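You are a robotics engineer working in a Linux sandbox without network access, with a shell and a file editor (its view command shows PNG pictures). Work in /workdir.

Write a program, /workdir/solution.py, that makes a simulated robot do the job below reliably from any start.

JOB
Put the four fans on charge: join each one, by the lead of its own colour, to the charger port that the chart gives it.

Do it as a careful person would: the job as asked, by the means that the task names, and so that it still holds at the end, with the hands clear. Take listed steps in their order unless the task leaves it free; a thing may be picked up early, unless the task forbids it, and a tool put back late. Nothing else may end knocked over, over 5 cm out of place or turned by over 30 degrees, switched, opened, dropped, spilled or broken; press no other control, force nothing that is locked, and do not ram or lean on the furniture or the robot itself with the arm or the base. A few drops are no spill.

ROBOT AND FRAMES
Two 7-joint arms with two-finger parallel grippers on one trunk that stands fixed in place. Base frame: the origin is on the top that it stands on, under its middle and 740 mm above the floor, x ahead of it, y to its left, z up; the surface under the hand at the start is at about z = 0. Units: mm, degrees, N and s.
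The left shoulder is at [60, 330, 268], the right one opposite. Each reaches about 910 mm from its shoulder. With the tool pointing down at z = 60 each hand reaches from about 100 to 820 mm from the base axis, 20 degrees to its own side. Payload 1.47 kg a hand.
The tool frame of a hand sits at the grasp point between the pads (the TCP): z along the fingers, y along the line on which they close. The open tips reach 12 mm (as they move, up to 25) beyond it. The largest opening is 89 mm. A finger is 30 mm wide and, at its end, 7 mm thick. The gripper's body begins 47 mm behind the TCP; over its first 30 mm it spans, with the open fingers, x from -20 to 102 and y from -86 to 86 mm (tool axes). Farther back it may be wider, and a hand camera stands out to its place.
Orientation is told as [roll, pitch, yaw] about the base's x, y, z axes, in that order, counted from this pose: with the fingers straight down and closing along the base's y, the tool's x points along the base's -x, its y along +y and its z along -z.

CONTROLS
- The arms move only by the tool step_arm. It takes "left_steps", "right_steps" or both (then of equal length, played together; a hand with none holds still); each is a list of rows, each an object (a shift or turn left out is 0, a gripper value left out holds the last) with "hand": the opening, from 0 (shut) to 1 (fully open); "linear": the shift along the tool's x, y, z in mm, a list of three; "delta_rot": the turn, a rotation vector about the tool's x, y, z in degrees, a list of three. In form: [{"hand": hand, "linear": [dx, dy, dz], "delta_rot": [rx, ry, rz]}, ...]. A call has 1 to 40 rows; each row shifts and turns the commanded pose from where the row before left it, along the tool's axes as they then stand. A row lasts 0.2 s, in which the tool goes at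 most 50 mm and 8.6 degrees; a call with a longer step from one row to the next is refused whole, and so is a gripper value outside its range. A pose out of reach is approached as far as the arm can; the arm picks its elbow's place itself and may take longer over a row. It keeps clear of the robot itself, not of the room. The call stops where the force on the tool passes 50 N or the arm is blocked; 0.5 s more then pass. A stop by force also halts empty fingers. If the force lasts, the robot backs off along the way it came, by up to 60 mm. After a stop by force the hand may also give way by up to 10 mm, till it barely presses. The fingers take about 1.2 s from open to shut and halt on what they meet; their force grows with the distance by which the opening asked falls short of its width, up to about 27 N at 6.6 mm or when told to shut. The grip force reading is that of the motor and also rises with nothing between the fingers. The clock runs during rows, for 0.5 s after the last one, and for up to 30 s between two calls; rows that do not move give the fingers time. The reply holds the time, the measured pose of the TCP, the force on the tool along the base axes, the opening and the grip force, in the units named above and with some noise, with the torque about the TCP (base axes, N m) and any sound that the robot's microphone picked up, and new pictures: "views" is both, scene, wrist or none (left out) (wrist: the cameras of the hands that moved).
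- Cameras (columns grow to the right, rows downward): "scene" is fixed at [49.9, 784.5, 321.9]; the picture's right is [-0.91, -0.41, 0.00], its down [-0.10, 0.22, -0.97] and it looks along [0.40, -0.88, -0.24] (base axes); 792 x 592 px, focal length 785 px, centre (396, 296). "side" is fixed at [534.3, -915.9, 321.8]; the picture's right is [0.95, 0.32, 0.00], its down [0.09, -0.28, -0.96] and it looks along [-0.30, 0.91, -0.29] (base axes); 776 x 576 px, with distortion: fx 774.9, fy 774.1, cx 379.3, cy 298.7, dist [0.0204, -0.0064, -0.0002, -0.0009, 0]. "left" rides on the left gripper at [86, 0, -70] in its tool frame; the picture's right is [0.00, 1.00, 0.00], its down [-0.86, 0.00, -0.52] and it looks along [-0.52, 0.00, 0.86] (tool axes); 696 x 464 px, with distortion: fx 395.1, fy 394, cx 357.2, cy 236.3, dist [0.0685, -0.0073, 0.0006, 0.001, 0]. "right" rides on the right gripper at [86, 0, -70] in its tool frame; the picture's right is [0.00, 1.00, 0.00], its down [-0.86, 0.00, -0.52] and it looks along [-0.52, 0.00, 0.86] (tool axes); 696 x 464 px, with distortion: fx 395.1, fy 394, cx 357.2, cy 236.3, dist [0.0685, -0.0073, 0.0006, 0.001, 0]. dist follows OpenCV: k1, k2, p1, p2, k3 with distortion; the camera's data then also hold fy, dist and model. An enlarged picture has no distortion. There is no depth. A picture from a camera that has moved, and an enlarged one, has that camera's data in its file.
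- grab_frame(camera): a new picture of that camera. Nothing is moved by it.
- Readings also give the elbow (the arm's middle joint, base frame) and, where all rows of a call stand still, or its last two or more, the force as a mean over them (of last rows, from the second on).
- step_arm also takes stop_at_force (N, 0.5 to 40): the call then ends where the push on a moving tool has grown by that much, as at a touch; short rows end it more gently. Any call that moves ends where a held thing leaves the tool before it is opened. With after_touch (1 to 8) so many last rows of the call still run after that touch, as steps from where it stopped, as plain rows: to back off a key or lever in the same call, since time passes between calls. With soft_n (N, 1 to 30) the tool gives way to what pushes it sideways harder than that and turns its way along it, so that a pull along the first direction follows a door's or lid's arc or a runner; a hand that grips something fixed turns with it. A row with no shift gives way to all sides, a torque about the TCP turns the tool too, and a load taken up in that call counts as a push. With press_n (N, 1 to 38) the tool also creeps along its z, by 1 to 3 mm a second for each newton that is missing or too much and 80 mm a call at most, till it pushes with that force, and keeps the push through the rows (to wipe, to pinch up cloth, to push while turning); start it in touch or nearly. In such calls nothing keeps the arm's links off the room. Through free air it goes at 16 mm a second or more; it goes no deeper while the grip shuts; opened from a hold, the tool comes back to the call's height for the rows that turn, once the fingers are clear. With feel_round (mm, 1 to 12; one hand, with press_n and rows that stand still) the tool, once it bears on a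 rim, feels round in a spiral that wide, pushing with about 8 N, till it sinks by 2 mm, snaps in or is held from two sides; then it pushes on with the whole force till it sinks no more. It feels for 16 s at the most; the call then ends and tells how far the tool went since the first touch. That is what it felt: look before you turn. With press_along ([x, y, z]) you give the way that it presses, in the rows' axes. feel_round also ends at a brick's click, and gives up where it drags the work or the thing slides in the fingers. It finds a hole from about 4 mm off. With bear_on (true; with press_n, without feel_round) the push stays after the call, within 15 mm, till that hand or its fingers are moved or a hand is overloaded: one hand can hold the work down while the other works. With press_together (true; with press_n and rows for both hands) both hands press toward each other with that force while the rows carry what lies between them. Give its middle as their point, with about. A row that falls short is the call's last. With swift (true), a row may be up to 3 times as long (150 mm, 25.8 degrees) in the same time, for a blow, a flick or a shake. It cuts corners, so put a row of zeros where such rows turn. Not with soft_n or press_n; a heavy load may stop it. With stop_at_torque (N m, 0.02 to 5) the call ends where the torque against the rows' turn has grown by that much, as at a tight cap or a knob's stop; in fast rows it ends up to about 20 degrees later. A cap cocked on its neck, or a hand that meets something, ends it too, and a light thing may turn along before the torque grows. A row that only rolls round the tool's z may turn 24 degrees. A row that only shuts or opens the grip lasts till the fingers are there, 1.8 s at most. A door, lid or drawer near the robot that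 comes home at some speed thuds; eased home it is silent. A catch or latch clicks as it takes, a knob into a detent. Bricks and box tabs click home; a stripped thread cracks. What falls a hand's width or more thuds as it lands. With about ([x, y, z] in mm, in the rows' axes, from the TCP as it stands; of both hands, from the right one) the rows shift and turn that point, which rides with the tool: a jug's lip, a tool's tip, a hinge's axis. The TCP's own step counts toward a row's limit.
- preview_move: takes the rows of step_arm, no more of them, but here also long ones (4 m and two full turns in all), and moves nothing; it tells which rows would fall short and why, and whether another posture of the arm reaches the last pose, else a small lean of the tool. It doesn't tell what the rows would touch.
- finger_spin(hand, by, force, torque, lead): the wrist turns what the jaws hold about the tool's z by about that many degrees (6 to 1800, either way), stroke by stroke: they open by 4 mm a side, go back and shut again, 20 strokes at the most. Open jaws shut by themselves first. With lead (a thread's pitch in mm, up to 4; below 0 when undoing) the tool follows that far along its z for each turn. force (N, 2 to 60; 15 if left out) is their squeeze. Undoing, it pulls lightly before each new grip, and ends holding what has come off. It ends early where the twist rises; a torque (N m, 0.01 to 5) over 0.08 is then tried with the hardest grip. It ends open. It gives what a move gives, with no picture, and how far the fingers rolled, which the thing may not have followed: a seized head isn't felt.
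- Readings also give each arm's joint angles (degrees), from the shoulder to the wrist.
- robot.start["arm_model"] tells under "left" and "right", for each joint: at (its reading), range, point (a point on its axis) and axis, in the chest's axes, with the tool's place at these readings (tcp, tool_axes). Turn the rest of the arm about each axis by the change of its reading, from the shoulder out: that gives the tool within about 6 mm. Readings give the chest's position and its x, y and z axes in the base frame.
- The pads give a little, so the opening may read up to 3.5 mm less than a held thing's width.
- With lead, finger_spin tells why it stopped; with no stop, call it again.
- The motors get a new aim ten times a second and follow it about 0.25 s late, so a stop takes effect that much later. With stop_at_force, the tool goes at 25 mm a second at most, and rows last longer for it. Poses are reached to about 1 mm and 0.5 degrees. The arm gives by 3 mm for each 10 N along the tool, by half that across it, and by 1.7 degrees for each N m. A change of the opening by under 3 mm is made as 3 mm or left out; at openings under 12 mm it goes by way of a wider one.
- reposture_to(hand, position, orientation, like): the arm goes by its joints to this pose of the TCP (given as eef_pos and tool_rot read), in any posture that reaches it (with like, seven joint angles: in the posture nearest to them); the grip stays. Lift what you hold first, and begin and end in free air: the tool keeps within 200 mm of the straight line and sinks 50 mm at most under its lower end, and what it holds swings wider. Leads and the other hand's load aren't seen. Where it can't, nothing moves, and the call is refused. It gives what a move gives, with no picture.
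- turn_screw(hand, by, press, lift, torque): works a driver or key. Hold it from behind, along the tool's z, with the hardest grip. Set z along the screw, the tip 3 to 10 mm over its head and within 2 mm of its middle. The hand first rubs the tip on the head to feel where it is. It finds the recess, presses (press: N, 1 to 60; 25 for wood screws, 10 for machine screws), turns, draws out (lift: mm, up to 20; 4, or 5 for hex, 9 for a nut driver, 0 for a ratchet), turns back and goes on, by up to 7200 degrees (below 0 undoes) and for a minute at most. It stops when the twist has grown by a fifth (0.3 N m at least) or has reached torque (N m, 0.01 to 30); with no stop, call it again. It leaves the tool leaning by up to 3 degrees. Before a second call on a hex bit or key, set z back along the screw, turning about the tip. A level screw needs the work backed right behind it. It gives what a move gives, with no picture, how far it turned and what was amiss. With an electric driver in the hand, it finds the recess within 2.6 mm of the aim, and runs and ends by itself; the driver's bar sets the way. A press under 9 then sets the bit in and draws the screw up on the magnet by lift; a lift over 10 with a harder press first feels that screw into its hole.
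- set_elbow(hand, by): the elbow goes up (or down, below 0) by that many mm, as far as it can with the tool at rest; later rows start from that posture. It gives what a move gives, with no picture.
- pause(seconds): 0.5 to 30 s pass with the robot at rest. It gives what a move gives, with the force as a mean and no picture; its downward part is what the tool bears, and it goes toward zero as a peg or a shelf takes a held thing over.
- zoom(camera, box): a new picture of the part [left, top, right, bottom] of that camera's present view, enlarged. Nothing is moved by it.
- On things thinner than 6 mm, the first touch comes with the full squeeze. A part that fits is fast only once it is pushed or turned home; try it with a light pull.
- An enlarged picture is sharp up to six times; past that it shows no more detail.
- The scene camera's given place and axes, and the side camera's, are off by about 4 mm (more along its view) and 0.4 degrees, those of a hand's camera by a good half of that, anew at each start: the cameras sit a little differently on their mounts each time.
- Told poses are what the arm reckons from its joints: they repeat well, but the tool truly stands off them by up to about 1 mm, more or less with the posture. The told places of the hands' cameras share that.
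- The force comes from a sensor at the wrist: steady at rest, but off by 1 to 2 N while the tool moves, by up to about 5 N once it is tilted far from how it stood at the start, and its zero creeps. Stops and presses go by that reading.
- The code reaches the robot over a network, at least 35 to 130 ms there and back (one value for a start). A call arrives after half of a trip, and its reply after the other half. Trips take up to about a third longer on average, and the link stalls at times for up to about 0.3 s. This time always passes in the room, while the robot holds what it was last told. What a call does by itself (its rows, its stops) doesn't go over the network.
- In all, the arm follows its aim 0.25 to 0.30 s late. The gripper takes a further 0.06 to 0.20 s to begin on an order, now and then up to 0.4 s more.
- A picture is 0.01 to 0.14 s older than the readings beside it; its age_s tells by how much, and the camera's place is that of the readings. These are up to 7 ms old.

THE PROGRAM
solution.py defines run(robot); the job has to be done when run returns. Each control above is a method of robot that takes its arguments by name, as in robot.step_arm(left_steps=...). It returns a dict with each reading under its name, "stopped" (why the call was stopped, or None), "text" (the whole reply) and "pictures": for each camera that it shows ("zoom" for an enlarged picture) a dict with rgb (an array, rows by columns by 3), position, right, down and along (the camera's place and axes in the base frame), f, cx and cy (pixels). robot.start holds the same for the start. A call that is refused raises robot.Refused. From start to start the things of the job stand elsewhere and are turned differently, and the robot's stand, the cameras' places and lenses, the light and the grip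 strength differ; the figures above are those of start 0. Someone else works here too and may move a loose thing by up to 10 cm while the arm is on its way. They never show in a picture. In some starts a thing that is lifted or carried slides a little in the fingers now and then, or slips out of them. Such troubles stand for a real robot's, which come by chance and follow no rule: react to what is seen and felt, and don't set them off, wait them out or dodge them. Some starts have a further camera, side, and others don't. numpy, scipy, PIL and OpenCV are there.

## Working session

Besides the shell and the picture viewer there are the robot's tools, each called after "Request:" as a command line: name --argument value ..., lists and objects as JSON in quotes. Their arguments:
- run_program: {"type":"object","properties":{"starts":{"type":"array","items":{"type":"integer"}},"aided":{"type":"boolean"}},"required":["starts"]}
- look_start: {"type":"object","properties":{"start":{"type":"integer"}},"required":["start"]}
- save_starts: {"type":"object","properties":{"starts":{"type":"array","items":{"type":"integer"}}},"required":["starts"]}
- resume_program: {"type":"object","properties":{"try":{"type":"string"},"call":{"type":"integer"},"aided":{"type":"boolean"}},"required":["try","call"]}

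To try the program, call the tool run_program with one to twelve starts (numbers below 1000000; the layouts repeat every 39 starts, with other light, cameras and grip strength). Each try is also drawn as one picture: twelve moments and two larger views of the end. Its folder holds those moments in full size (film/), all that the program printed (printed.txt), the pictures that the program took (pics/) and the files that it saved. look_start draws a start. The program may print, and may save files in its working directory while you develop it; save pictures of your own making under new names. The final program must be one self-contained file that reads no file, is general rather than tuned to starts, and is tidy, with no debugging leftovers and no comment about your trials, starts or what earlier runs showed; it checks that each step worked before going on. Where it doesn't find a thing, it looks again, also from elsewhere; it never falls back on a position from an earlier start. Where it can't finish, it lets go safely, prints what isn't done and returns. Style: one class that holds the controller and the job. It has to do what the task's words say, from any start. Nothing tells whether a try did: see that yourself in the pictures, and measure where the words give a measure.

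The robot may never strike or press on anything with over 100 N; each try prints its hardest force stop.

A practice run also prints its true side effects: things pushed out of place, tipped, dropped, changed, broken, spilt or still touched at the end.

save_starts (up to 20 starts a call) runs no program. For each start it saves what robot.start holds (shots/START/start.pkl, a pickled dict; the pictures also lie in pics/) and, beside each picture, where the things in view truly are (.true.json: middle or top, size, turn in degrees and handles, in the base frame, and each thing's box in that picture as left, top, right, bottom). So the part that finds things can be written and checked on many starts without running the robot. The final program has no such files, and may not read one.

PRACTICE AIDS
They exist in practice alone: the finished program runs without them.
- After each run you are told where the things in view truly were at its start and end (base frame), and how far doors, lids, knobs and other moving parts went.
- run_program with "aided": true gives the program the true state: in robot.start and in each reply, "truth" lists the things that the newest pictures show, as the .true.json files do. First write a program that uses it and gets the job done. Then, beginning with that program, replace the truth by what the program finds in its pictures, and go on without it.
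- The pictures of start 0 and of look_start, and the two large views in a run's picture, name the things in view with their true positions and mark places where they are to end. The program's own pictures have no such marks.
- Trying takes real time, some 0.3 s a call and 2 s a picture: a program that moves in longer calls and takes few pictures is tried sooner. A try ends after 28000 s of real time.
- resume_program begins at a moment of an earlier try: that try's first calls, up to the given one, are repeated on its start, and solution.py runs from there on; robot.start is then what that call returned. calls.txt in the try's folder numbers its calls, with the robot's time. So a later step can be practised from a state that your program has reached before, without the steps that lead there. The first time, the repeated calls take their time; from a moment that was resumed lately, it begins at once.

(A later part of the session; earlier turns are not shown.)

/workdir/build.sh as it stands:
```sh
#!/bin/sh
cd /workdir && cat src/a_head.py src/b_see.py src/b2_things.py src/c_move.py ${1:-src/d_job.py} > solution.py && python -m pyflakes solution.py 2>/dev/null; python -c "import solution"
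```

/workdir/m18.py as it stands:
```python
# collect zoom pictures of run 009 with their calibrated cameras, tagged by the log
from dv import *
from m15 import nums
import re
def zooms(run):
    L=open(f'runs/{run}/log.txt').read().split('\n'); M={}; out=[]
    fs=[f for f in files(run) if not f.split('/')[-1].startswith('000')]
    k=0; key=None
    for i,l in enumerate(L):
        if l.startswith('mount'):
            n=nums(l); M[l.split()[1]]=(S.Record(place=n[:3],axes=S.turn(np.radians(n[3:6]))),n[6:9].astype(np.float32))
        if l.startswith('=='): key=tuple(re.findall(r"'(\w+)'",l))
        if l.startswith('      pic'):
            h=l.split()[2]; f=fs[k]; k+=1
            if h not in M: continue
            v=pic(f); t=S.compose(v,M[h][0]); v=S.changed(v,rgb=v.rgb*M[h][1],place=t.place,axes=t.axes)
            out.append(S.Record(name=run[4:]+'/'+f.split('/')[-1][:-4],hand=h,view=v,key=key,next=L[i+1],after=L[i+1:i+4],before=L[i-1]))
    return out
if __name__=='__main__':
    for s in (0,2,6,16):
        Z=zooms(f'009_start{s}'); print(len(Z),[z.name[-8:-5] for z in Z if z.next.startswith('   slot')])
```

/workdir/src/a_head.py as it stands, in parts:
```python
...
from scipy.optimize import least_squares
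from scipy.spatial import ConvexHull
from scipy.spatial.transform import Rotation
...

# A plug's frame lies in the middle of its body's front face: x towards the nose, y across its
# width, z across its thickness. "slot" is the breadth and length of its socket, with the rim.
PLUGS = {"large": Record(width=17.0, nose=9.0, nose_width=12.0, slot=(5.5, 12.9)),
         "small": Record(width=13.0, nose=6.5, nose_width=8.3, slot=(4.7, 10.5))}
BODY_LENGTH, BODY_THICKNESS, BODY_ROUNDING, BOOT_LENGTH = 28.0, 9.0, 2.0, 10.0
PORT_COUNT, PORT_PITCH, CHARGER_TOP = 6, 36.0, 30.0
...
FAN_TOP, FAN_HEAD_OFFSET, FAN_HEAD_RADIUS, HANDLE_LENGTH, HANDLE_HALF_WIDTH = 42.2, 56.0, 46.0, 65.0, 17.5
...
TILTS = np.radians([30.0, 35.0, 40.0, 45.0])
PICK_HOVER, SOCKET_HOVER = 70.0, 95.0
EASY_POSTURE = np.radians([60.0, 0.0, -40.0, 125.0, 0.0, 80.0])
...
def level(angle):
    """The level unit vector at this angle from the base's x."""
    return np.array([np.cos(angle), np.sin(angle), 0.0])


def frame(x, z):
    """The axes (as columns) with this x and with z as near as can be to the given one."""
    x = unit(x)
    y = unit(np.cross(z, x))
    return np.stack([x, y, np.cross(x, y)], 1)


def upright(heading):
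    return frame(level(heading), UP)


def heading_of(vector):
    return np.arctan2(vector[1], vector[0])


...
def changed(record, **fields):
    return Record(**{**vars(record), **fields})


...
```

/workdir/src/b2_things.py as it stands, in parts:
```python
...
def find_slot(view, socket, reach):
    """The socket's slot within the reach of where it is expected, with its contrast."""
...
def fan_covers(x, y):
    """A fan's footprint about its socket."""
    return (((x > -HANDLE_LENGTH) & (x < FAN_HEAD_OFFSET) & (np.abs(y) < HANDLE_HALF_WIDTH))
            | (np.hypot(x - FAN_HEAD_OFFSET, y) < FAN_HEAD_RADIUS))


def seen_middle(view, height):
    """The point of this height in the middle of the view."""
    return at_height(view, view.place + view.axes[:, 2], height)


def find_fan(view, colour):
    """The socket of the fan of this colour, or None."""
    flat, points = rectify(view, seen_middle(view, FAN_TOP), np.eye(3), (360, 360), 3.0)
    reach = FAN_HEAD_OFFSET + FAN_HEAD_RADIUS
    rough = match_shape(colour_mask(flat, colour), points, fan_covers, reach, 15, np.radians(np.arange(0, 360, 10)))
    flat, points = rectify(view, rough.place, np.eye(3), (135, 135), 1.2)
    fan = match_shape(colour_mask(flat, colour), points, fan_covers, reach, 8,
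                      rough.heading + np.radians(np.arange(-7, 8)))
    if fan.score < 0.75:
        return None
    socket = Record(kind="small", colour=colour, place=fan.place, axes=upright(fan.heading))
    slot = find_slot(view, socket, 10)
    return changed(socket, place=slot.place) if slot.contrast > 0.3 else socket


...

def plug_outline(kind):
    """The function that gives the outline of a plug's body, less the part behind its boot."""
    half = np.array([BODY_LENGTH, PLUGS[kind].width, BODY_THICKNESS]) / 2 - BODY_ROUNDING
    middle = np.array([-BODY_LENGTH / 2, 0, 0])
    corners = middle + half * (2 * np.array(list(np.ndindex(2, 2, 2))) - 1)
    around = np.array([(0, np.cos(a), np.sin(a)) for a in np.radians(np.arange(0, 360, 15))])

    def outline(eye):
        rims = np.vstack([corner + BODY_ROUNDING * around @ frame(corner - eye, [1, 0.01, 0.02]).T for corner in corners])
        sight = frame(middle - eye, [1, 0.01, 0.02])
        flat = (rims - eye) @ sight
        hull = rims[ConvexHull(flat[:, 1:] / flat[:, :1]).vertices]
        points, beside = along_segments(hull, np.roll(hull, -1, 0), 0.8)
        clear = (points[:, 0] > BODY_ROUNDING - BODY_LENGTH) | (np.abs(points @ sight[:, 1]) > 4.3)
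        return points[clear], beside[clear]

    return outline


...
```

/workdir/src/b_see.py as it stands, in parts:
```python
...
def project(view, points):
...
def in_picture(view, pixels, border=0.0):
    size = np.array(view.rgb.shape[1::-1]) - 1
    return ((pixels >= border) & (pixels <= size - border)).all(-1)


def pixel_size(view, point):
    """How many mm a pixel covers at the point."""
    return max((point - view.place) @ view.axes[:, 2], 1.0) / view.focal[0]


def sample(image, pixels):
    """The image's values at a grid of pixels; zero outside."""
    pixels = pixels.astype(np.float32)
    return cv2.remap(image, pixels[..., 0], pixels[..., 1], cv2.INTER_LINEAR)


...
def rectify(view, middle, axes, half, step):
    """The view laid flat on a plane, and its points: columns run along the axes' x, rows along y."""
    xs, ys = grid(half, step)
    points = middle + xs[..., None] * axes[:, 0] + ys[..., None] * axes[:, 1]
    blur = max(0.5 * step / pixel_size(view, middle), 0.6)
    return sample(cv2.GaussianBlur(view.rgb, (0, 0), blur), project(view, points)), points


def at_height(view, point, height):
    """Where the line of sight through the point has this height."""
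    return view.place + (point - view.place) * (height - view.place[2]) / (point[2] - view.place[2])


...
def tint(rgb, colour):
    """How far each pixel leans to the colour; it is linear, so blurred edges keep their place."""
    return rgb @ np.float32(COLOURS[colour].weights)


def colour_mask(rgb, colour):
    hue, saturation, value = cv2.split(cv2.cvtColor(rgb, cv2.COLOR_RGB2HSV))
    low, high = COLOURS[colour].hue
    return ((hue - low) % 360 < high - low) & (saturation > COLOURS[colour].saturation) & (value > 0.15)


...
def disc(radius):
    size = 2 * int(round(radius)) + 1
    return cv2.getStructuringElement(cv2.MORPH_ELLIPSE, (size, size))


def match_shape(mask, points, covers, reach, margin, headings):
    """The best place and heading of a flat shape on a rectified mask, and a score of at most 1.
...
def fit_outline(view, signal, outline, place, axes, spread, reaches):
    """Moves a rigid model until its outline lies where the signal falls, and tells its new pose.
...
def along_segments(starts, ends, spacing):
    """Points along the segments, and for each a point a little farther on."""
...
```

```bash
cd /workdir && cp -r src src_v1 && python - <<'E'
import re
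def sub(p,a,b,cnt=1):
    s=open(p).read(); assert a in s,(p,a); open(p,'w').write(s.replace(a,b,cnt))
h='src/a_head.py'
sub(h,'slot=(5.5, 12.9)','slot=(5.6, 13.3)'); sub(h,'slot=(4.7, 10.5)','slot=(5.0, 10.9)')
sub(h,'''# A plug's frame lies in the middle of its body's front face: x towards the nose, y across its
# width, z across its thickness. "slot" is the breadth and length of its socket, with the rim.''',
'''# A plug's frame lies in the middle of its body's front face: x towards the nose, and z upwards as
# it lay on the bench, flat or on its side. "slot" is the breadth and length of its socket.''')
sub(h,'Record(width=17.0, nose=9.0, nose_width=12.0,','Record(width=17.0, nose=9.0,')
sub(h,'Record(width=13.0, nose=6.5, nose_width=8.3,','Record(width=13.0, nose=6.5,')
sub(h,'BODY_LENGTH, BODY_THICKNESS, BODY_ROUNDING, BOOT_LENGTH = 28.0, 9.0, 2.0, 10.0','BODY_LENGTH, BODY_THICKNESS, BODY_ROUNDING, BOOT_LENGTH, CORD_THICKNESS = 28.0, 9.0, 2.0, 10.0, 3.5')
sub(h,'PICK_HOVER, SOCKET_HOVER = 70.0, 95.0','PICK_HOVER, SOCKET_HOVER = 70.0, 110.0\n# The robot refuses to take a hand nearer than this to the axis of an arm\'s column.\nCOLUMN_KEEP_OUT = 84.0')
sub(h,'from scipy.spatial import ConvexHull','from scipy.sparse.csgraph import dijkstra\nfrom scipy.spatial import ConvexHull, cKDTree')
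b='src/b_see.py'
sub(b,'(view.place[2]) / (point[2] - view.place[2])' if False else '/ (point[2] - view.place[2])','/ (point[..., 2:] - view.place[2])')
t='src/b2_things.py'
s=open(t).read()
s=s.replace('''    slot = find_slot(view, socket, 10)
    return changed(socket, place=slot.place) if slot.contrast > 0.3 else socket''','''    slot = find_slot(view, socket, 10)
    return slot if slot.contrast > 0.3 else socket''')
a=s.index('def plug_outline')
s=s[:a]+'''def lying_plug(colour, kind, flat, middle, heading):
    """A plug that lies on the bench with the middle of its body over this point."""
    across, height = (PLUGS[kind].width, BODY_THICKNESS)[::1 if flat else -1]
    return Record(colour=colour, kind=kind, flat=flat, across=across, height=height, axes=upright(heading),
                  place=np.append(middle[:2], height / 2) + level(heading) * BODY_LENGTH / 2)


def body_middle(plug):
    return plug.place - plug.axes[:, 0] * BODY_LENGTH / 2


def fit_plug(view, guess, spread, reaches):
    """The plug's pose from the outline of its body, less the part behind its boot."""
    half = np.array([BODY_LENGTH, guess.across, guess.height]) / 2 - BODY_ROUNDING
    middle = np.array([-BODY_LENGTH / 2, 0, 0])
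    corners = middle + half * (2 * np.array(list(np.ndindex(2, 2, 2))) - 1)
    around = np.array([(0, np.cos(a), np.sin(a)) for a in np.radians(np.arange(0, 360, 15))])

    def outline(eye):
        rims = np.vstack([corner + BODY_ROUNDING * around @ frame(corner - eye, [1, 0.01, 0.02]).T for corner in corners])
        sight = frame(middle - eye, [1, 0.01, 0.02])
        flat = (rims - eye) @ sight
        hull = rims[ConvexHull(flat[:, 1:] / flat[:, :1]).vertices]
        points, beside = along_segments(hull, np.roll(hull, -1, 0), 0.8)
        clear = (points[:, 0] > BODY_ROUNDING - BODY_LENGTH) | (np.abs(points @ sight[:, 1]) > 4.3)
        return points[clear], beside[clear]

    fit = fit_outline(view, tint(view.rgb, guess.colour), outline, guess.place, guess.axes, spread, reaches)
    return changed(guess, **vars(fit))


def plug_covers(x, y):
    """The footprint of a plug of middling width with its boot, about the middle of its body."""
    behind = -BODY_LENGTH / 2 - x
    return (((np.abs(x) < BODY_LENGTH / 2) & (np.abs(y) < 7.0))
            | ((behind >= 0) & (behind < BOOT_LENGTH + 6) & (np.abs(y) < 3.3 - behind / 10)))


def lead_mask(flat, colour):
    """Where a lead is in a view rectified to mm; glare leaves only the rim of a plug coloured."""
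    mask = colour_mask(flat, colour).astype(np.uint8)
    washed_out = cv2.morphologyEx(mask, cv2.MORPH_CLOSE, disc(10)) & (flat.min(-1) > 0.55)
    return cv2.morphologyEx(mask | washed_out, cv2.MORPH_CLOSE, disc(1))


def plug_shapes(view, colour, middle, half):
    """The places and headings of the patches of this colour that are shaped like a plug."""
    flat, points = rectify(view, np.append(middle[:2], BODY_THICKNESS * 0.75), np.eye(3), half, 1.0)
    mask = lead_mask(flat, colour)
    thick = cv2.morphologyEx(mask, cv2.MORPH_OPEN, disc(3))
    _, labels, stats, centres = cv2.connectedComponentsWithStats(thick)
    for label, (column, row) in enumerate(centres.astype(int)):
        if not label or stats[label, cv2.CC_STAT_AREA] > 1500:
            continue
        near = np.s_[max(row - 60, 0):row + 61, max(column - 60, 0):column + 61]
        left = labels[near] == label
        while left.sum() > 90:
            own = mask[near] & cv2.dilate(left.astype(np.uint8), disc(18))
            shape = match_shape(own, points[near], plug_covers, 30, 4, np.radians(np.arange(0, 360, 8)))
            x, y, _ = np.moveaxis((points[near] - shape.place) @ upright(shape.heading), -1, 0)
            body = (np.abs(x + 4) < 22) & (np.abs(y) < 11)
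            if shape.score < 0.35 or not (left & body).any():
                break
            yield shape
            left &= ~body
            mask[near][body] = 0


def find_plugs(view, colour, kinds, middle, half):
    """The plugs of this colour and these kinds on the bench, within the half sizes of the middle.

    On their sides the kinds look alike, and the first of them is assumed.
    """
    found = []
    for shape in plug_shapes(view, colour, middle, half):
        size = pixel_size(view, shape.place)
        guesses = [(kind, True) for kind in kinds] + [(kinds[0], False)]
        fits = [fit_plug(view, lying_plug(colour, kind, flat, shape.place, shape.heading),
                         [3, 3, 0.1, 0.005, 0.005, 0.1], [3.5, 1.8, 1.0]) for kind, flat in guesses]
        best = max(fits, key=lambda fit: fit.support + 0.1 * fit.flat)
        best.all = np.array([f.support for f in fits])  # DEBUG
        ends = project(view, best.place - np.outer([0, BODY_LENGTH], best.axes[:, 0]))
        if best.support > 0.55 and in_picture(view, ends, 6 / size).all():
            found.append(best)
    return found


def lead_points(views, colour, middle, fan):
    """Points in space that have the lead's colour in all the views, the fan of that colour aside."""
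    def off_the_fan(view, points):
        x, y, _ = np.moveaxis((at_height(view, points, FAN_TOP - 12) - fan.place) @ fan.axes, -1, 0)
        return ~np.any([fan_covers(x + dx, y + dy) for dx in (-14, 0, 14) for dy in (-14, 0, 14)], 0)

    masks = []
    for view in views:
        flat, points = rectify(view, np.append(middle[:2], 0), np.eye(3), (330, 330), 1.0)
        masks.append(np.float32(lead_mask(flat, colour) & off_the_fan(view, points)))
    lines = at_height(views[0], points[masks[0] > 0], np.arange(0.0, 130, 1.5)[:, None, None])
    if not lines.size:
        return np.empty((0, 3))
    agreement = np.ones(lines.shape[:2])
    for view, mask in zip(views[1:], masks[1:]):
        agreement *= sample(cv2.GaussianBlur(mask, (0, 0), 1.5), (at_height(view, lines, 0) - points[0, 0])[..., :2])
    best = agreement.argmax(0)
    return lines[best, np.arange(len(best))][agreement.max(0) > 0.2]


def cord_pieces(points, end):
    """Level pieces of a lead, as things to pinch, each with its distance from the end along the lead."""
    _, kept = np.unique(np.floor(points / 2.5), axis=0, return_index=True)
    points = points[kept]
    tree = cKDTree(points)
    along = dijkstra(tree.sparse_distance_matrix(tree, 11.0).tocsr(), indices=tree.query(end)[1])
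    along = np.minimum(along, 100 + 2 * np.linalg.norm(points - end, axis=1))
    pieces = []
    for index in np.argsort(along):
        near = np.array(tree.query_ball_point(points[index], 15.0))
        middle = points[near].mean(0)
        if len(near) < 10 or any(np.linalg.norm(middle - body_middle(piece)) < 14 for piece in pieces):
            continue
        _, spread, (way, _, _) = np.linalg.svd(points[near] - middle, full_matrices=False)
        if spread[0] > 1.5 * spread[1] and abs(way[2]) < 0.5:
            heading = heading_of(way * -np.sign((points[near] - middle) @ way @ (along[near] - along[index]) + 1e-9))
            pieces.append(Record(place=middle + level(heading) * BODY_LENGTH / 2, axes=upright(heading),
                                 across=CORD_THICKNESS, height=CORD_THICKNESS, along=along[index]))
    return pieces
'''
open(t,'w').write(s)
E
./build.sh; cat > m20.py <<'E'
from m18 import *
import time
for s in (0,2,6,16):
    for z in zooms(f'009_start{s}'):
        if 'zoom' not in z.name or not z.before.startswith('      at') or z.next.startswith('   slot'): continue
        c,kind=z.key; mid=S.seen_middle(z.view,4); t=time.time()
        P=S.find_plugs(z.view,c,[kind]+[k for k in S.PLUGS if k!=kind],mid,(50,50))
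        print(z.name,z.key,z.next[9:45] if 'close' in z.next else '-','|',*[(p.kind,p.flat,p.place.round(1).tolist(),p.all.round(2).tolist()) for p in P],round(time.time()-t,1))
E
python m20.py
```

```text
start0/038_zoom ('yellow', 'large') large True [ 203.45 -250.36    4.5 ] | 0.9
start0/078_zoom ('teal', 'large') large True [206.66 143.6    4.48] 14 | 1.2
start0/117_zoom ('pink', 'large') large True [147.88 273.84   4.54] 15 | 0.0
start0/155_zoom ('blue', 'large') large True [ 328.22 -412.63    4.52] | 0.0
start0/193_zoom ('blue', 'small') small True [ 331.7  -337.06    4.51] | ('small', True, [331.2, -311.8, 4.5], [0.64, 0.23, 0.4]) 0.7
start0/245_zoom ('pink', 'small') large False [123.34 224.71   8.47] 1 | 0.1
start0/265_zoom ('pink', 'small') large False [123.21 224.8    8.46] 1 | 0.2
start0/276_zoom ('yellow', 'small') small True [ 226.07 -296.5     4.49] | ('small', True, [221.0, -302.2, 4.5], [0.57, 0.19, 0.33]) 1.4
start0/335_zoom ('yellow', 'small') small True [ 261.16 -286.58    4.49] | ('small', True, [261.1, -286.6, 4.5], [1.0, 0.53, 0.35]) 1.4
start2/037_zoom ('yellow', 'large') large True [ 111.11 -135.82    4.53] | ('large', True, [111.1, -135.8, 4.5], [1.0, 0.26, 0.29]) 2.5
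start2/378_zoom ('pink', 'large') - | 0.1
start2/390_zoom ('pink', 'large') - | 0.0
start2/403_zoom ('blue', 'large') large True [ 349.34 -235.75    4.52] | 0.0
start2/441_zoom ('blue', 'small') small True [ 349.7  -267.96    4.52] | 0.3
start2/478_zoom ('blue', 'small') small True [ 362.34 -232.24    4.55] | ('small', True, [357.8, -206.5, 4.5], [0.66, 0.24, 0.5]) 0.5
start2/520_zoom ('pink', 'small') - | 0.0
start2/532_zoom ('pink', 'small') - | 0.0
start2/542_zoom ('yellow', 'small') small True [ 139.   -174.81    4.5 ] | 0.2
start2/610_zoom ('teal', 'small') small True [161.45 221.25   4.47] -1 | 0.2
start6/032_zoom ('yellow', 'large') large True [ 177.08 -236.88    4.5 ] | 0.0
start6/081_zoom ('teal', 'large') large True [239.97 341.24   4.46] 17 | 0.0
start6/128_zoom ('pink', 'large') - | 0.0
start6/144_zoom ('pink', 'large') - | 0.0
start6/254_zoom ('blue', 'small') small True [ 195.4  -363.1     4.52] | 0.0
start6/267_zoom ('blue', 'small') small True [ 195.42 -363.14    4.51] | 0.0
start6/292_zoom ('pink', 'small') - | 0.0
start6/302_zoom ('pink', 'small') - | 0.0
start6/314_zoom ('yellow', 'small') small True [ 158.72 -304.54    4.48] | 0.0
start6/351_zoom ('teal', 'small') small True [237.05 294.79   4.48] 11 | ('small', True, [249.1, 269.6, 4.5], [0.93, 0.5, 0.52]) 0.4
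start16/073_zoom ('yellow', 'large') large True [ -49.18 -190.47    4.51] | 0.7
start16/114_zoom ('teal', 'large') large True [159.15 291.98   4.51] 14 | 0.9
start16/174_zoom ('pink', 'large') - | 0.0
start16/184_zoom ('pink', 'large') - | 0.0
start16/196_zoom ('blue', 'large') - | 0.0
start16/207_zoom ('blue', 'large') - | 0.0
start16/217_zoom ('blue', 'small') small False [ 228.47 -488.08    6.5  | 0.0
start16/226_zoom ('blue', 'small') small False [ 224.94 -487.87    6.49 | 0.0
start16/239_zoom ('pink', 'small') - | 0.0
start16/248_zoom ('pink', 'small') - | 0.0
start16/267_zoom ('teal', 'small') large False [341.32 367.29   8.5 ] - | 2.0
start16/278_zoom ('teal', 'small') - | 0.0
```

```bash
cd /workdir; ls; cat build.sh; wc -l src/*; cat src/a_head.py src/b_see.py
```

```text
build.sh
dv.py
e1.py
e2.py
exp.sh
exp1.py
fake.py
keep.pkl
kin.py
lg.sh
lib.py
m1.py
m10.py
m11.py
m12.py
m13.py
m14.py
m15.py
m16.py
m17.py
m18.py
m19.py
m2.py
m20.py
m3.py
m4.py
m5.py
m6.py
m7.py
m8.py
m9.py
ms.py
pics
runs
sh.py
sheet.py
shots
solution.py
src
src_v1
start0
tl.py
v
#!/bin/sh
cd /workdir && cat src/a_head.py src/b_see.py src/b2_things.py src/c_move.py ${1:-src/d_job.py} > solution.py && python -m pyflakes solution.py 2>/dev/null; python -c "import solution"
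  215 src/a_head.py
  293 src/b2_things.py
  163 src/b_see.py
  289 src/c_move.py
  251 src/d_job.py
 1211 total
"""Puts four hand fans on charge, each by the lead of its colour, at the port that the chart names.

The hand cameras find the fans, the charger, the chart and the plugs. A plug is pinched by its
sides with the hand aslant, turned nose down, measured in the fingers against its socket and
pushed home until it snaps. Lengths are in mm, forces in N; angles are in radians unless named
otherwise.
"""
from types import SimpleNamespace as Record

import cv2
import numpy as np
from scipy.ndimage import gaussian_filter1d
from scipy.optimize import least_squares
from scipy.sparse.csgraph import dijkstra
from scipy.spatial import ConvexHull, cKDTree
from scipy.spatial.transform import Rotation

HANDS = ("left", "right")
SIDE = {"left": 1, "right": -1}
UP = np.array([0.0, 0.0, 1.0])
FINGERS_DOWN = np.diag([-1.0, 1.0, -1.0])

# For each colour: its range of hue (degrees), its least saturation, and the weights of red, green
# and blue that make it stand out from the bench and from grey things.
COLOURS = {"pink": Record(hue=(310, 365), saturation=0.17, weights=(1.0, -1.0, 0.0)),
           "teal": Record(hue=(176, 192), saturation=0.33, weights=(-1.0, 0.0, 1.0)),
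           "yellow": Record(hue=(34, 68), saturation=0.33, weights=(0.5, 0.5, -1.0)),
           "blue": Record(hue=(207, 235), saturation=0.28, weights=(0.0, -1.0, 1.0))}

# A plug's frame lies in the middle of its body's front face: x towards the nose, and z upwards as
# it lay on the bench, flat or on its side. "slot" is the breadth and length of its socket.
PLUGS = {"large": Record(width=17.0, nose=9.0, slot=(5.6, 13.3)),
         "small": Record(width=13.0, nose=6.5, slot=(5.0, 10.9))}
BODY_LENGTH, BODY_THICKNESS, BODY_ROUNDING, BOOT_LENGTH, CORD_THICKNESS = 28.0, 9.0, 2.0, 10.0, 3.5
PORT_COUNT, PORT_PITCH, CHARGER_TOP = 6, 36.0, 30.0
CHARGER_HALF, PORT_OFFSET = (36.0, 120.0), 10.0
FAN_TOP, FAN_HEAD_OFFSET, FAN_HEAD_RADIUS, HANDLE_LENGTH, HANDLE_HALF_WIDTH = 42.2, 56.0, 46.0, 65.0, 17.5
# The chart leans back; its rows are counted up from its foot, their icons left of its middle.
CHART_LEAN, CHART_HALF_WIDTH, CHART_LENGTH = np.radians(31.0), 211.0, 310.0
CHART_ROWS, ICON_OFFSET, DIGIT_HEIGHT = (51.5, 110.5, 170.0, 229.0), 166.0, 34.0
DIGITS = {1: "...### ###### ###### ..#### ..#### ..#### ..#### ..#### ..#### ..####",
          2: ".####. ###### ##..## ##..## ...### ..###. ..##.. .##... ###### ######",
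          3: ".####. ###### ##..## ....## ..###. ..#### ....## ##..## ###### .####.",
          4: "..###. ..###. .####. .####. .#.##. ##.##. ###### ###### ...##. ...##.",
          5: "###### ###### ##.... #####. ###### ....## ....## ##..## ###### .####.",
          6: ".####. ###### ##..## ##.... #####. ###### ##..## ##..## ###### .####."}

FULL_OPENING = 88.8
FINGER_HALF_WIDTH, FINGER_TIP = 15.0, 25.0
# The edges of the open finger at +y that its hand's camera sees against the background.
FINGER_EDGES = np.array([[(-14.1, 44.64, -10), (-14.1, 44.64, 8)], [(-11, 44.64, 11.02), (12, 44.64, 11.02)],
                         [(15, 47.5, 11.31), (15, 51.5, 11.31)], [(15, 52.57, 10), (15, 52.57, -1)],
                         [(12, 55.67, -8), (12, 55.67, -22)]])
# How far the fingers slant down to a lying plug, and how high the hand hovers over its work.
TILTS = np.radians([30.0, 35.0, 40.0, 45.0])
PICK_HOVER, SOCKET_HOVER = 70.0, 110.0
# The robot refuses to take a hand nearer than this to the axis of an arm's column.
COLUMN_KEEP_OUT = 84.0
EASY_POSTURE = np.radians([60.0, 0.0, -40.0, 125.0, 0.0, 80.0])


# ---------------------------------------------------------------------------------------------
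# Geometry

def unit(vector):
    vector = np.asarray(vector, float)
    return vector / np.linalg.norm(vector, axis=-1, keepdims=True)


def level(angle):
    """The level unit vector at this angle from the base's x."""
    return np.array([np.cos(angle), np.sin(angle), 0.0])


def frame(x, z):
    """The axes (as columns) with this x and with z as near as can be to the given one."""
    x = unit(x)
    y = unit(np.cross(z, x))
    return np.stack([x, y, np.cross(x, y)], 1)


def upright(heading):
    return frame(level(heading), UP)


def heading_of(vector):
    return np.arctan2(vector[1], vector[0])


def turn(vector):
    return Rotation.from_rotvec(vector).as_matrix()


def turn_between(first, second):
    """The rotation vector, in the first frame's axes, that takes it to the second."""
    return Rotation.from_matrix(first.T @ second).as_rotvec()


def compose(outer, inner):
    """The pose inner, given in the frame of the pose outer, in the frame that outer is given in."""
    return changed(inner, place=outer.place + outer.axes @ inner.place, axes=outer.axes @ inner.axes)


def inverted(pose):
    return Record(place=-pose.place @ pose.axes, axes=pose.axes.T)


def changed(record, **fields):
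    return Record(**{**vars(record), **fields})


def prism(middle, half, axes=None, rounding=0.0):
    """An obstacle: a box whose outline in x and y is grown by the rounding."""
    return np.concatenate([middle, half, [rounding], (np.eye(3) if axes is None else axes).ravel()])


def distance_to(prisms, points):
    """The signed distance from each point to the nearest prism."""
    nearest = np.full(points.shape[:-1], np.inf)
    for solid in prisms:
        gap = np.abs((points - solid[:3]) @ solid[7:].reshape(3, 3)) - solid[3:6]
        flat = (np.hypot(np.maximum(gap[..., 0], 0), np.maximum(gap[..., 1], 0))
                + np.minimum(np.maximum(gap[..., 0], gap[..., 1]), 0) - solid[6])
        nearest = np.minimum(nearest, np.hypot(np.maximum(flat, 0), np.maximum(gap[..., 2], 0))
                             + np.minimum(np.maximum(flat, gap[..., 2]), 0))
    return nearest


# ---------------------------------------------------------------------------------------------
# The arm

def arm_chain(model, chest, chest_axes):
    """The joints of one arm in the base frame."""
    axes = unit(np.array(model["axis"]) @ chest_axes)
    cross = np.array([np.cross(np.eye(3), axis) for axis in axes])
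    tool = np.array(model["tool_axes"]) @ chest_axes
    low, high = np.radians(model["range"]).T
    return Record(zero=np.radians(model["at"]), low=low, high=high, axes=axes, cross=cross,
                  points=np.array(model["point"]) @ chest_axes + chest,
                  tcp=np.array(model["tcp"]) @ chest_axes + chest, tool=frame(tool[0], tool[2]))


def forward(chain, joints):
    """The TCP, the tool's axes, the joints' places and their axes, for any number of postures."""
    change = joints - chain.zero
    spin = np.broadcast_to(np.eye(3), joints.shape[:-1] + (3, 3))
    shift = np.zeros(joints.shape[:-1] + (3,))
    points, axes = [], []
    for i, cross in enumerate(chain.cross):
        points.append(spin @ chain.points[i] + shift)
        axes.append(spin @ chain.axes[i])
        angle = change[..., i, None, None]
        spin = spin @ (np.eye(3) + np.sin(angle) * cross + (1 - np.cos(angle)) * (cross @ cross))
        shift = points[-1] - spin @ chain.points[i]
    return spin @ chain.tcp + shift, spin @ chain.tool, np.stack(points, -2), np.stack(axes, -2)


def inverse(chain, joints, position, tool=None, rounds=25):
    """Moves each posture to the pose (to the position alone without tool); tells which arrived.

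    The last joint is left free to pass its range.
    """
    for remaining in range(rounds, -1, -1):
        tcp, now, points, axes = forward(chain, joints)
        error = (position - tcp) / 300
        jacobian = np.cross(axes, tcp[:, None] - points) / 300
        if tool is not None:
            twist = Rotation.from_matrix(tool @ now.swapaxes(1, 2)).as_rotvec()
            error, jacobian = np.hstack([error, twist]), np.concatenate([jacobian, axes], 2)
        arrived = np.linalg.norm(error, axis=1) < 1e-3
        if arrived.all() or not remaining:
            return joints, arrived
        damped = jacobian.swapaxes(1, 2) @ jacobian + 1e-3 * np.eye(error.shape[1])
        step = (jacobian @ np.linalg.solve(damped, error[..., None]))[..., 0]
        joints = joints + step * np.minimum(1, 0.5 / (np.abs(step).max(1, keepdims=True) + 1e-9))
        joints[:, :6] = np.clip(joints[:, :6], chain.low[:6], chain.high[:6])


def joint_margin(chain, joints):
    return np.minimum(joints - chain.low, chain.high - joints).min(-1)


def hand_spheres(opening):
    """Spheres (x, y, z, radius in the tool's frame) that cover the hand, with a margin."""
    half = opening / 2
    paired = [(x, half + 3.5, z, 3.5) for x in (-11.5, 0, 11.5) for z in (21.5, 8, -6)]
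    paired += [(0, half + 7, 11, 7), (0, half + 8, -4, 9), (0, half + 17, -22, 14),
               (0, half / 2 + 35, -40, 14), (6, 24, -62, 30), (4, 22, -95, 35), (1, 14, -130, 41),
               (-43, 9, -89, 19), (-43, 9, -109, 19)]
    single = [(93, 0, -81, 22), (72, 0, -97, 11), (52, 0, -110, 11),
              (0, 0, -170, 48), (0, 0, -210, 52), (0, 0, -250, 56)]
    return np.array(paired + [(x, -y, z, r) for x, y, z, r in paired] + single, float)


def arm_spheres(points):
    """The middles and radii of spheres that cover the forearm and the elbow."""
    elbow, wrist = points[..., 3, None, :], points[..., 5, None, :]
    share = np.array([0.0, 0.25, 0.5, 0.75, 1.0])[:, None]
    return wrist + share * (elbow - wrist), np.array([72.0, 68.0, 62.0, 75.0, 100.0])


def robot_solids(chains):
    """The bench top and the robot's fixed parts: the mast between the arms and their columns."""
    lean = np.radians(15.0)
    pole = np.array([-np.sin(lean), 0, np.cos(lean)])
    solids = [prism([0, 0, -50], [3000, 3000, 50]),
              prism([0, 0, 21], [0, 0, 21], rounding=56), prism([0, 0, 65], [0, 0, 25], rounding=48),
              prism([-18, 0, 99], [96, 30, 12]),
              prism(np.array([-3, 0, 110]) + 400 * pole, [0, 0, 400], frame(np.cross([0, 1, 0], pole), pole), 24)]
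    for chain in chains:
        x, y, z = chain.points[0]
        solids += [prism([x, y, 6], [0, 0, 6], rounding=64), prism([x - 65, y, 35], [30, 25, 25]),
                   prism([x, y, z / 2], [0, 0, z / 2], rounding=48),
                   prism([x, y, z - 5], [0, 0, 55], rounding=62)]
    return solids


# ---------------------------------------------------------------------------------------------
# Pictures

def as_view(picture):
    """A picture with its camera, as the robot tells it."""
    axes = frame(picture["right"], picture["along"])
    return Record(rgb=picture["rgb"].astype(np.float32) / 255, axes=axes,
                  place=np.array(picture["position"], float),
                  focal=np.array([picture["f"], picture.get("fy", picture["f"])]),
                  centre=np.array([picture["cx"], picture["cy"]]),
                  dist=np.array(picture.get("dist", np.zeros(5)), float))


def project(view, points):
    local = (points - view.place) @ view.axes
    depth = np.maximum(local[..., 2], 1.0)
    x, y = np.clip(local[..., 0] / depth, -1.8, 1.8), np.clip(local[..., 1] / depth, -1.8, 1.8)
    k1, k2, p1, p2, k3 = view.dist
    square = x * x + y * y
    gain = 1 + square * (k1 + square * (k2 + square * k3))
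    bent = np.stack([x * gain + 2 * p1 * x * y + p2 * (square + 2 * x * x),
                     y * gain + p1 * (square + 2 * y * y) + 2 * p2 * x * y], -1)
    return bent * view.focal + view.centre


def in_picture(view, pixels, border=0.0):
    size = np.array(view.rgb.shape[1::-1]) - 1
    return ((pixels >= border) & (pixels <= size - border)).all(-1)


def pixel_size(view, point):
    """How many mm a pixel covers at the point."""
    return max((point - view.place) @ view.axes[:, 2], 1.0) / view.focal[0]


def sample(image, pixels):
    """The image's values at a grid of pixels; zero outside."""
    pixels = pixels.astype(np.float32)
    return cv2.remap(image, pixels[..., 0], pixels[..., 1], cv2.INTER_LINEAR)


def grid(half, step):
    """The x of a grid's columns and the y of its rows, each as a grid."""
    return np.meshgrid(*(np.arange(-round(h / step), round(h / step) + 1) * step for h in half))


def rectify(view, middle, axes, half, step):
    """The view laid flat on a plane, and its points: columns run along the axes' x, rows along y."""
    xs, ys = grid(half, step)
    points = middle + xs[..., None] * axes[:, 0] + ys[..., None] * axes[:, 1]
    blur = max(0.5 * step / pixel_size(view, middle), 0.6)
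    return sample(cv2.GaussianBlur(view.rgb, (0, 0), blur), project(view, points)), points


def at_height(view, point, height):
    """Where the line of sight through the point has this height."""
    return view.place + (point - view.place) * (height - view.place[2]) / (point[..., 2:] - view.place[2])


def white_balance(images):
    """The gains that make the bright, nearly grey parts of the images grey."""
    pixels = np.concatenate([image.reshape(-1, 3) for image in images])
    top = pixels.max(1)
    grey = pixels[(top > 0.4) & (top < 0.97) & (pixels.min(1) > 0.8 * top)]
    return np.median(grey[:, 1:2] / grey, axis=0) if len(grey) > 500 else np.ones(3, np.float32)


def tint(rgb, colour):
    """How far each pixel leans to the colour; it is linear, so blurred edges keep their place."""
    return rgb @ np.float32(COLOURS[colour].weights)


def colour_mask(rgb, colour):
    hue, saturation, value = cv2.split(cv2.cvtColor(rgb, cv2.COLOR_RGB2HSV))
    low, high = COLOURS[colour].hue
    return ((hue - low) % 360 < high - low) & (saturation > COLOURS[colour].saturation) & (value > 0.15)


def white_mask(rgb):
    top = rgb.max(-1)
    grey = (rgb.min(-1) > 0.8 * top) & (top > 0.25)
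    return grey & (top > 0.6 * np.percentile(top[grey], 90)) if grey.any() else grey


def disc(radius):
    size = 2 * int(round(radius)) + 1
    return cv2.getStructuringElement(cv2.MORPH_ELLIPSE, (size, size))


def match_shape(mask, points, covers, reach, margin, headings):
    """The best place and heading of a flat shape on a rectified mask, and a score of at most 1.

    covers(x, y) tells the shape's footprint, which lies within the reach; around it, a band as
    wide as the margin has to be bare.
    """
    step = np.linalg.norm(points[0, 1] - points[0, 0])
    xs, ys = grid((reach + margin,) * 2, step)
    best = Record(score=-np.inf)
    for heading in headings:
        cos, sin = np.cos(heading), np.sin(heading)
        inside = covers(xs * cos + ys * sin, ys * cos - xs * sin)
        band = cv2.dilate(inside.astype(np.uint8), disc(margin / step)).astype(bool) & ~inside
        weights = (inside / inside.sum() - band / band.sum()).astype(np.float32)
        scores = cv2.filter2D(mask.astype(np.float32), -1, weights, borderType=cv2.BORDER_CONSTANT)
        at = np.unravel_index(scores.argmax(), scores.shape)
        if scores[at] > best.score:
            best = Record(score=float(scores[at]), place=points[at], heading=heading)
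    return best


def edge_offsets(signal, pixels, normals, reach):
    """How far along its normal from each pixel the signal falls most steeply, and how steeply."""
    steps = np.arange(-np.ceil(reach) - 2, np.ceil(reach) + 2.1, 0.5)
    profiles = sample(signal, pixels[:, None] + steps[:, None] * normals[:, None])
    fall = -gaussian_filter1d(profiles, 2.0, axis=1, order=1, mode="nearest")
    at = fall[:, 4:-4].argmax(1) + 4
    before, peak, after = (fall[np.arange(len(at)), at + i] for i in (-1, 0, 1))
    bend = np.minimum(before - 2 * peak + after, -1e-9)
    return steps[at] + 0.5 * np.clip(0.5 * (before - after) / bend, -0.5, 0.5), peak


def fit_outline(view, signal, outline, place, axes, spread, reaches):
    """Moves a rigid model until its outline lies where the signal falls, and tells its new pose.

    outline(eye) gives points of the outline as seen from the eye, each with a second point just
    beside it that has the model to its right; all in the model's frame. spread is how far the
    model may be off (three shifts, three turns) and the reaches (mm) narrow the search in turn.
    "support" is the share of the outline that has found an edge.
    """
    def pixels_of(local, change):
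        return project(view, place + (change[:3] + local @ turn(change[3:]).T) @ axes.T)

    signal = cv2.GaussianBlur(signal, (0, 0), 0.7)
    spread, change = np.array(spread, float), np.zeros(6)
    for reach in reaches:
        local, beside = outline(((view.place - place) @ axes - change[:3]) @ turn(change[3:]))
        size = pixel_size(view, place + local.mean(0) @ axes.T)
        pixels = pixels_of(local, change)
        normals = unit(pixels_of(beside, change) - pixels) @ [[0, -1], [1, 0]]
        offsets, strength = edge_offsets(signal, pixels, normals, max(reach / size, 1.5))
        seen = in_picture(view, pixels, 3) & (strength > max(0.2 * np.percentile(strength, 75), 0.002))
        targets, slack = pixels + offsets[:, None] * normals, max(reach / size / 4, 0.4)

        def errors(scaled):
            misses = ((pixels_of(local, scaled * spread) - targets) * normals).sum(1) / slack
            return np.concatenate([seen * np.sign(misses) * np.sqrt(np.log1p(misses ** 2)), scaled])

        solved = least_squares(errors, change / spread, method="lm")
        change = solved.x * spread
    support = (seen & (np.abs(solved.fun[:-6]) < 1.2)).mean()
    return Record(place=place + axes @ change[:3], axes=axes @ turn(change[3:]), support=support)


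def along_segments(starts, ends, spacing):
    """Points along the segments, and for each a point a little farther on."""
    points, beside = [], []
    for start, end in zip(starts, ends):
        count = max(int(np.linalg.norm(end - start) / spacing), 1)
        points.append(start + (np.arange(count)[:, None] + 0.5) / count * (end - start))
        beside.append(points[-1] + 0.2 * unit(end - start))
    return np.vstack(points), np.vstack(beside)
```

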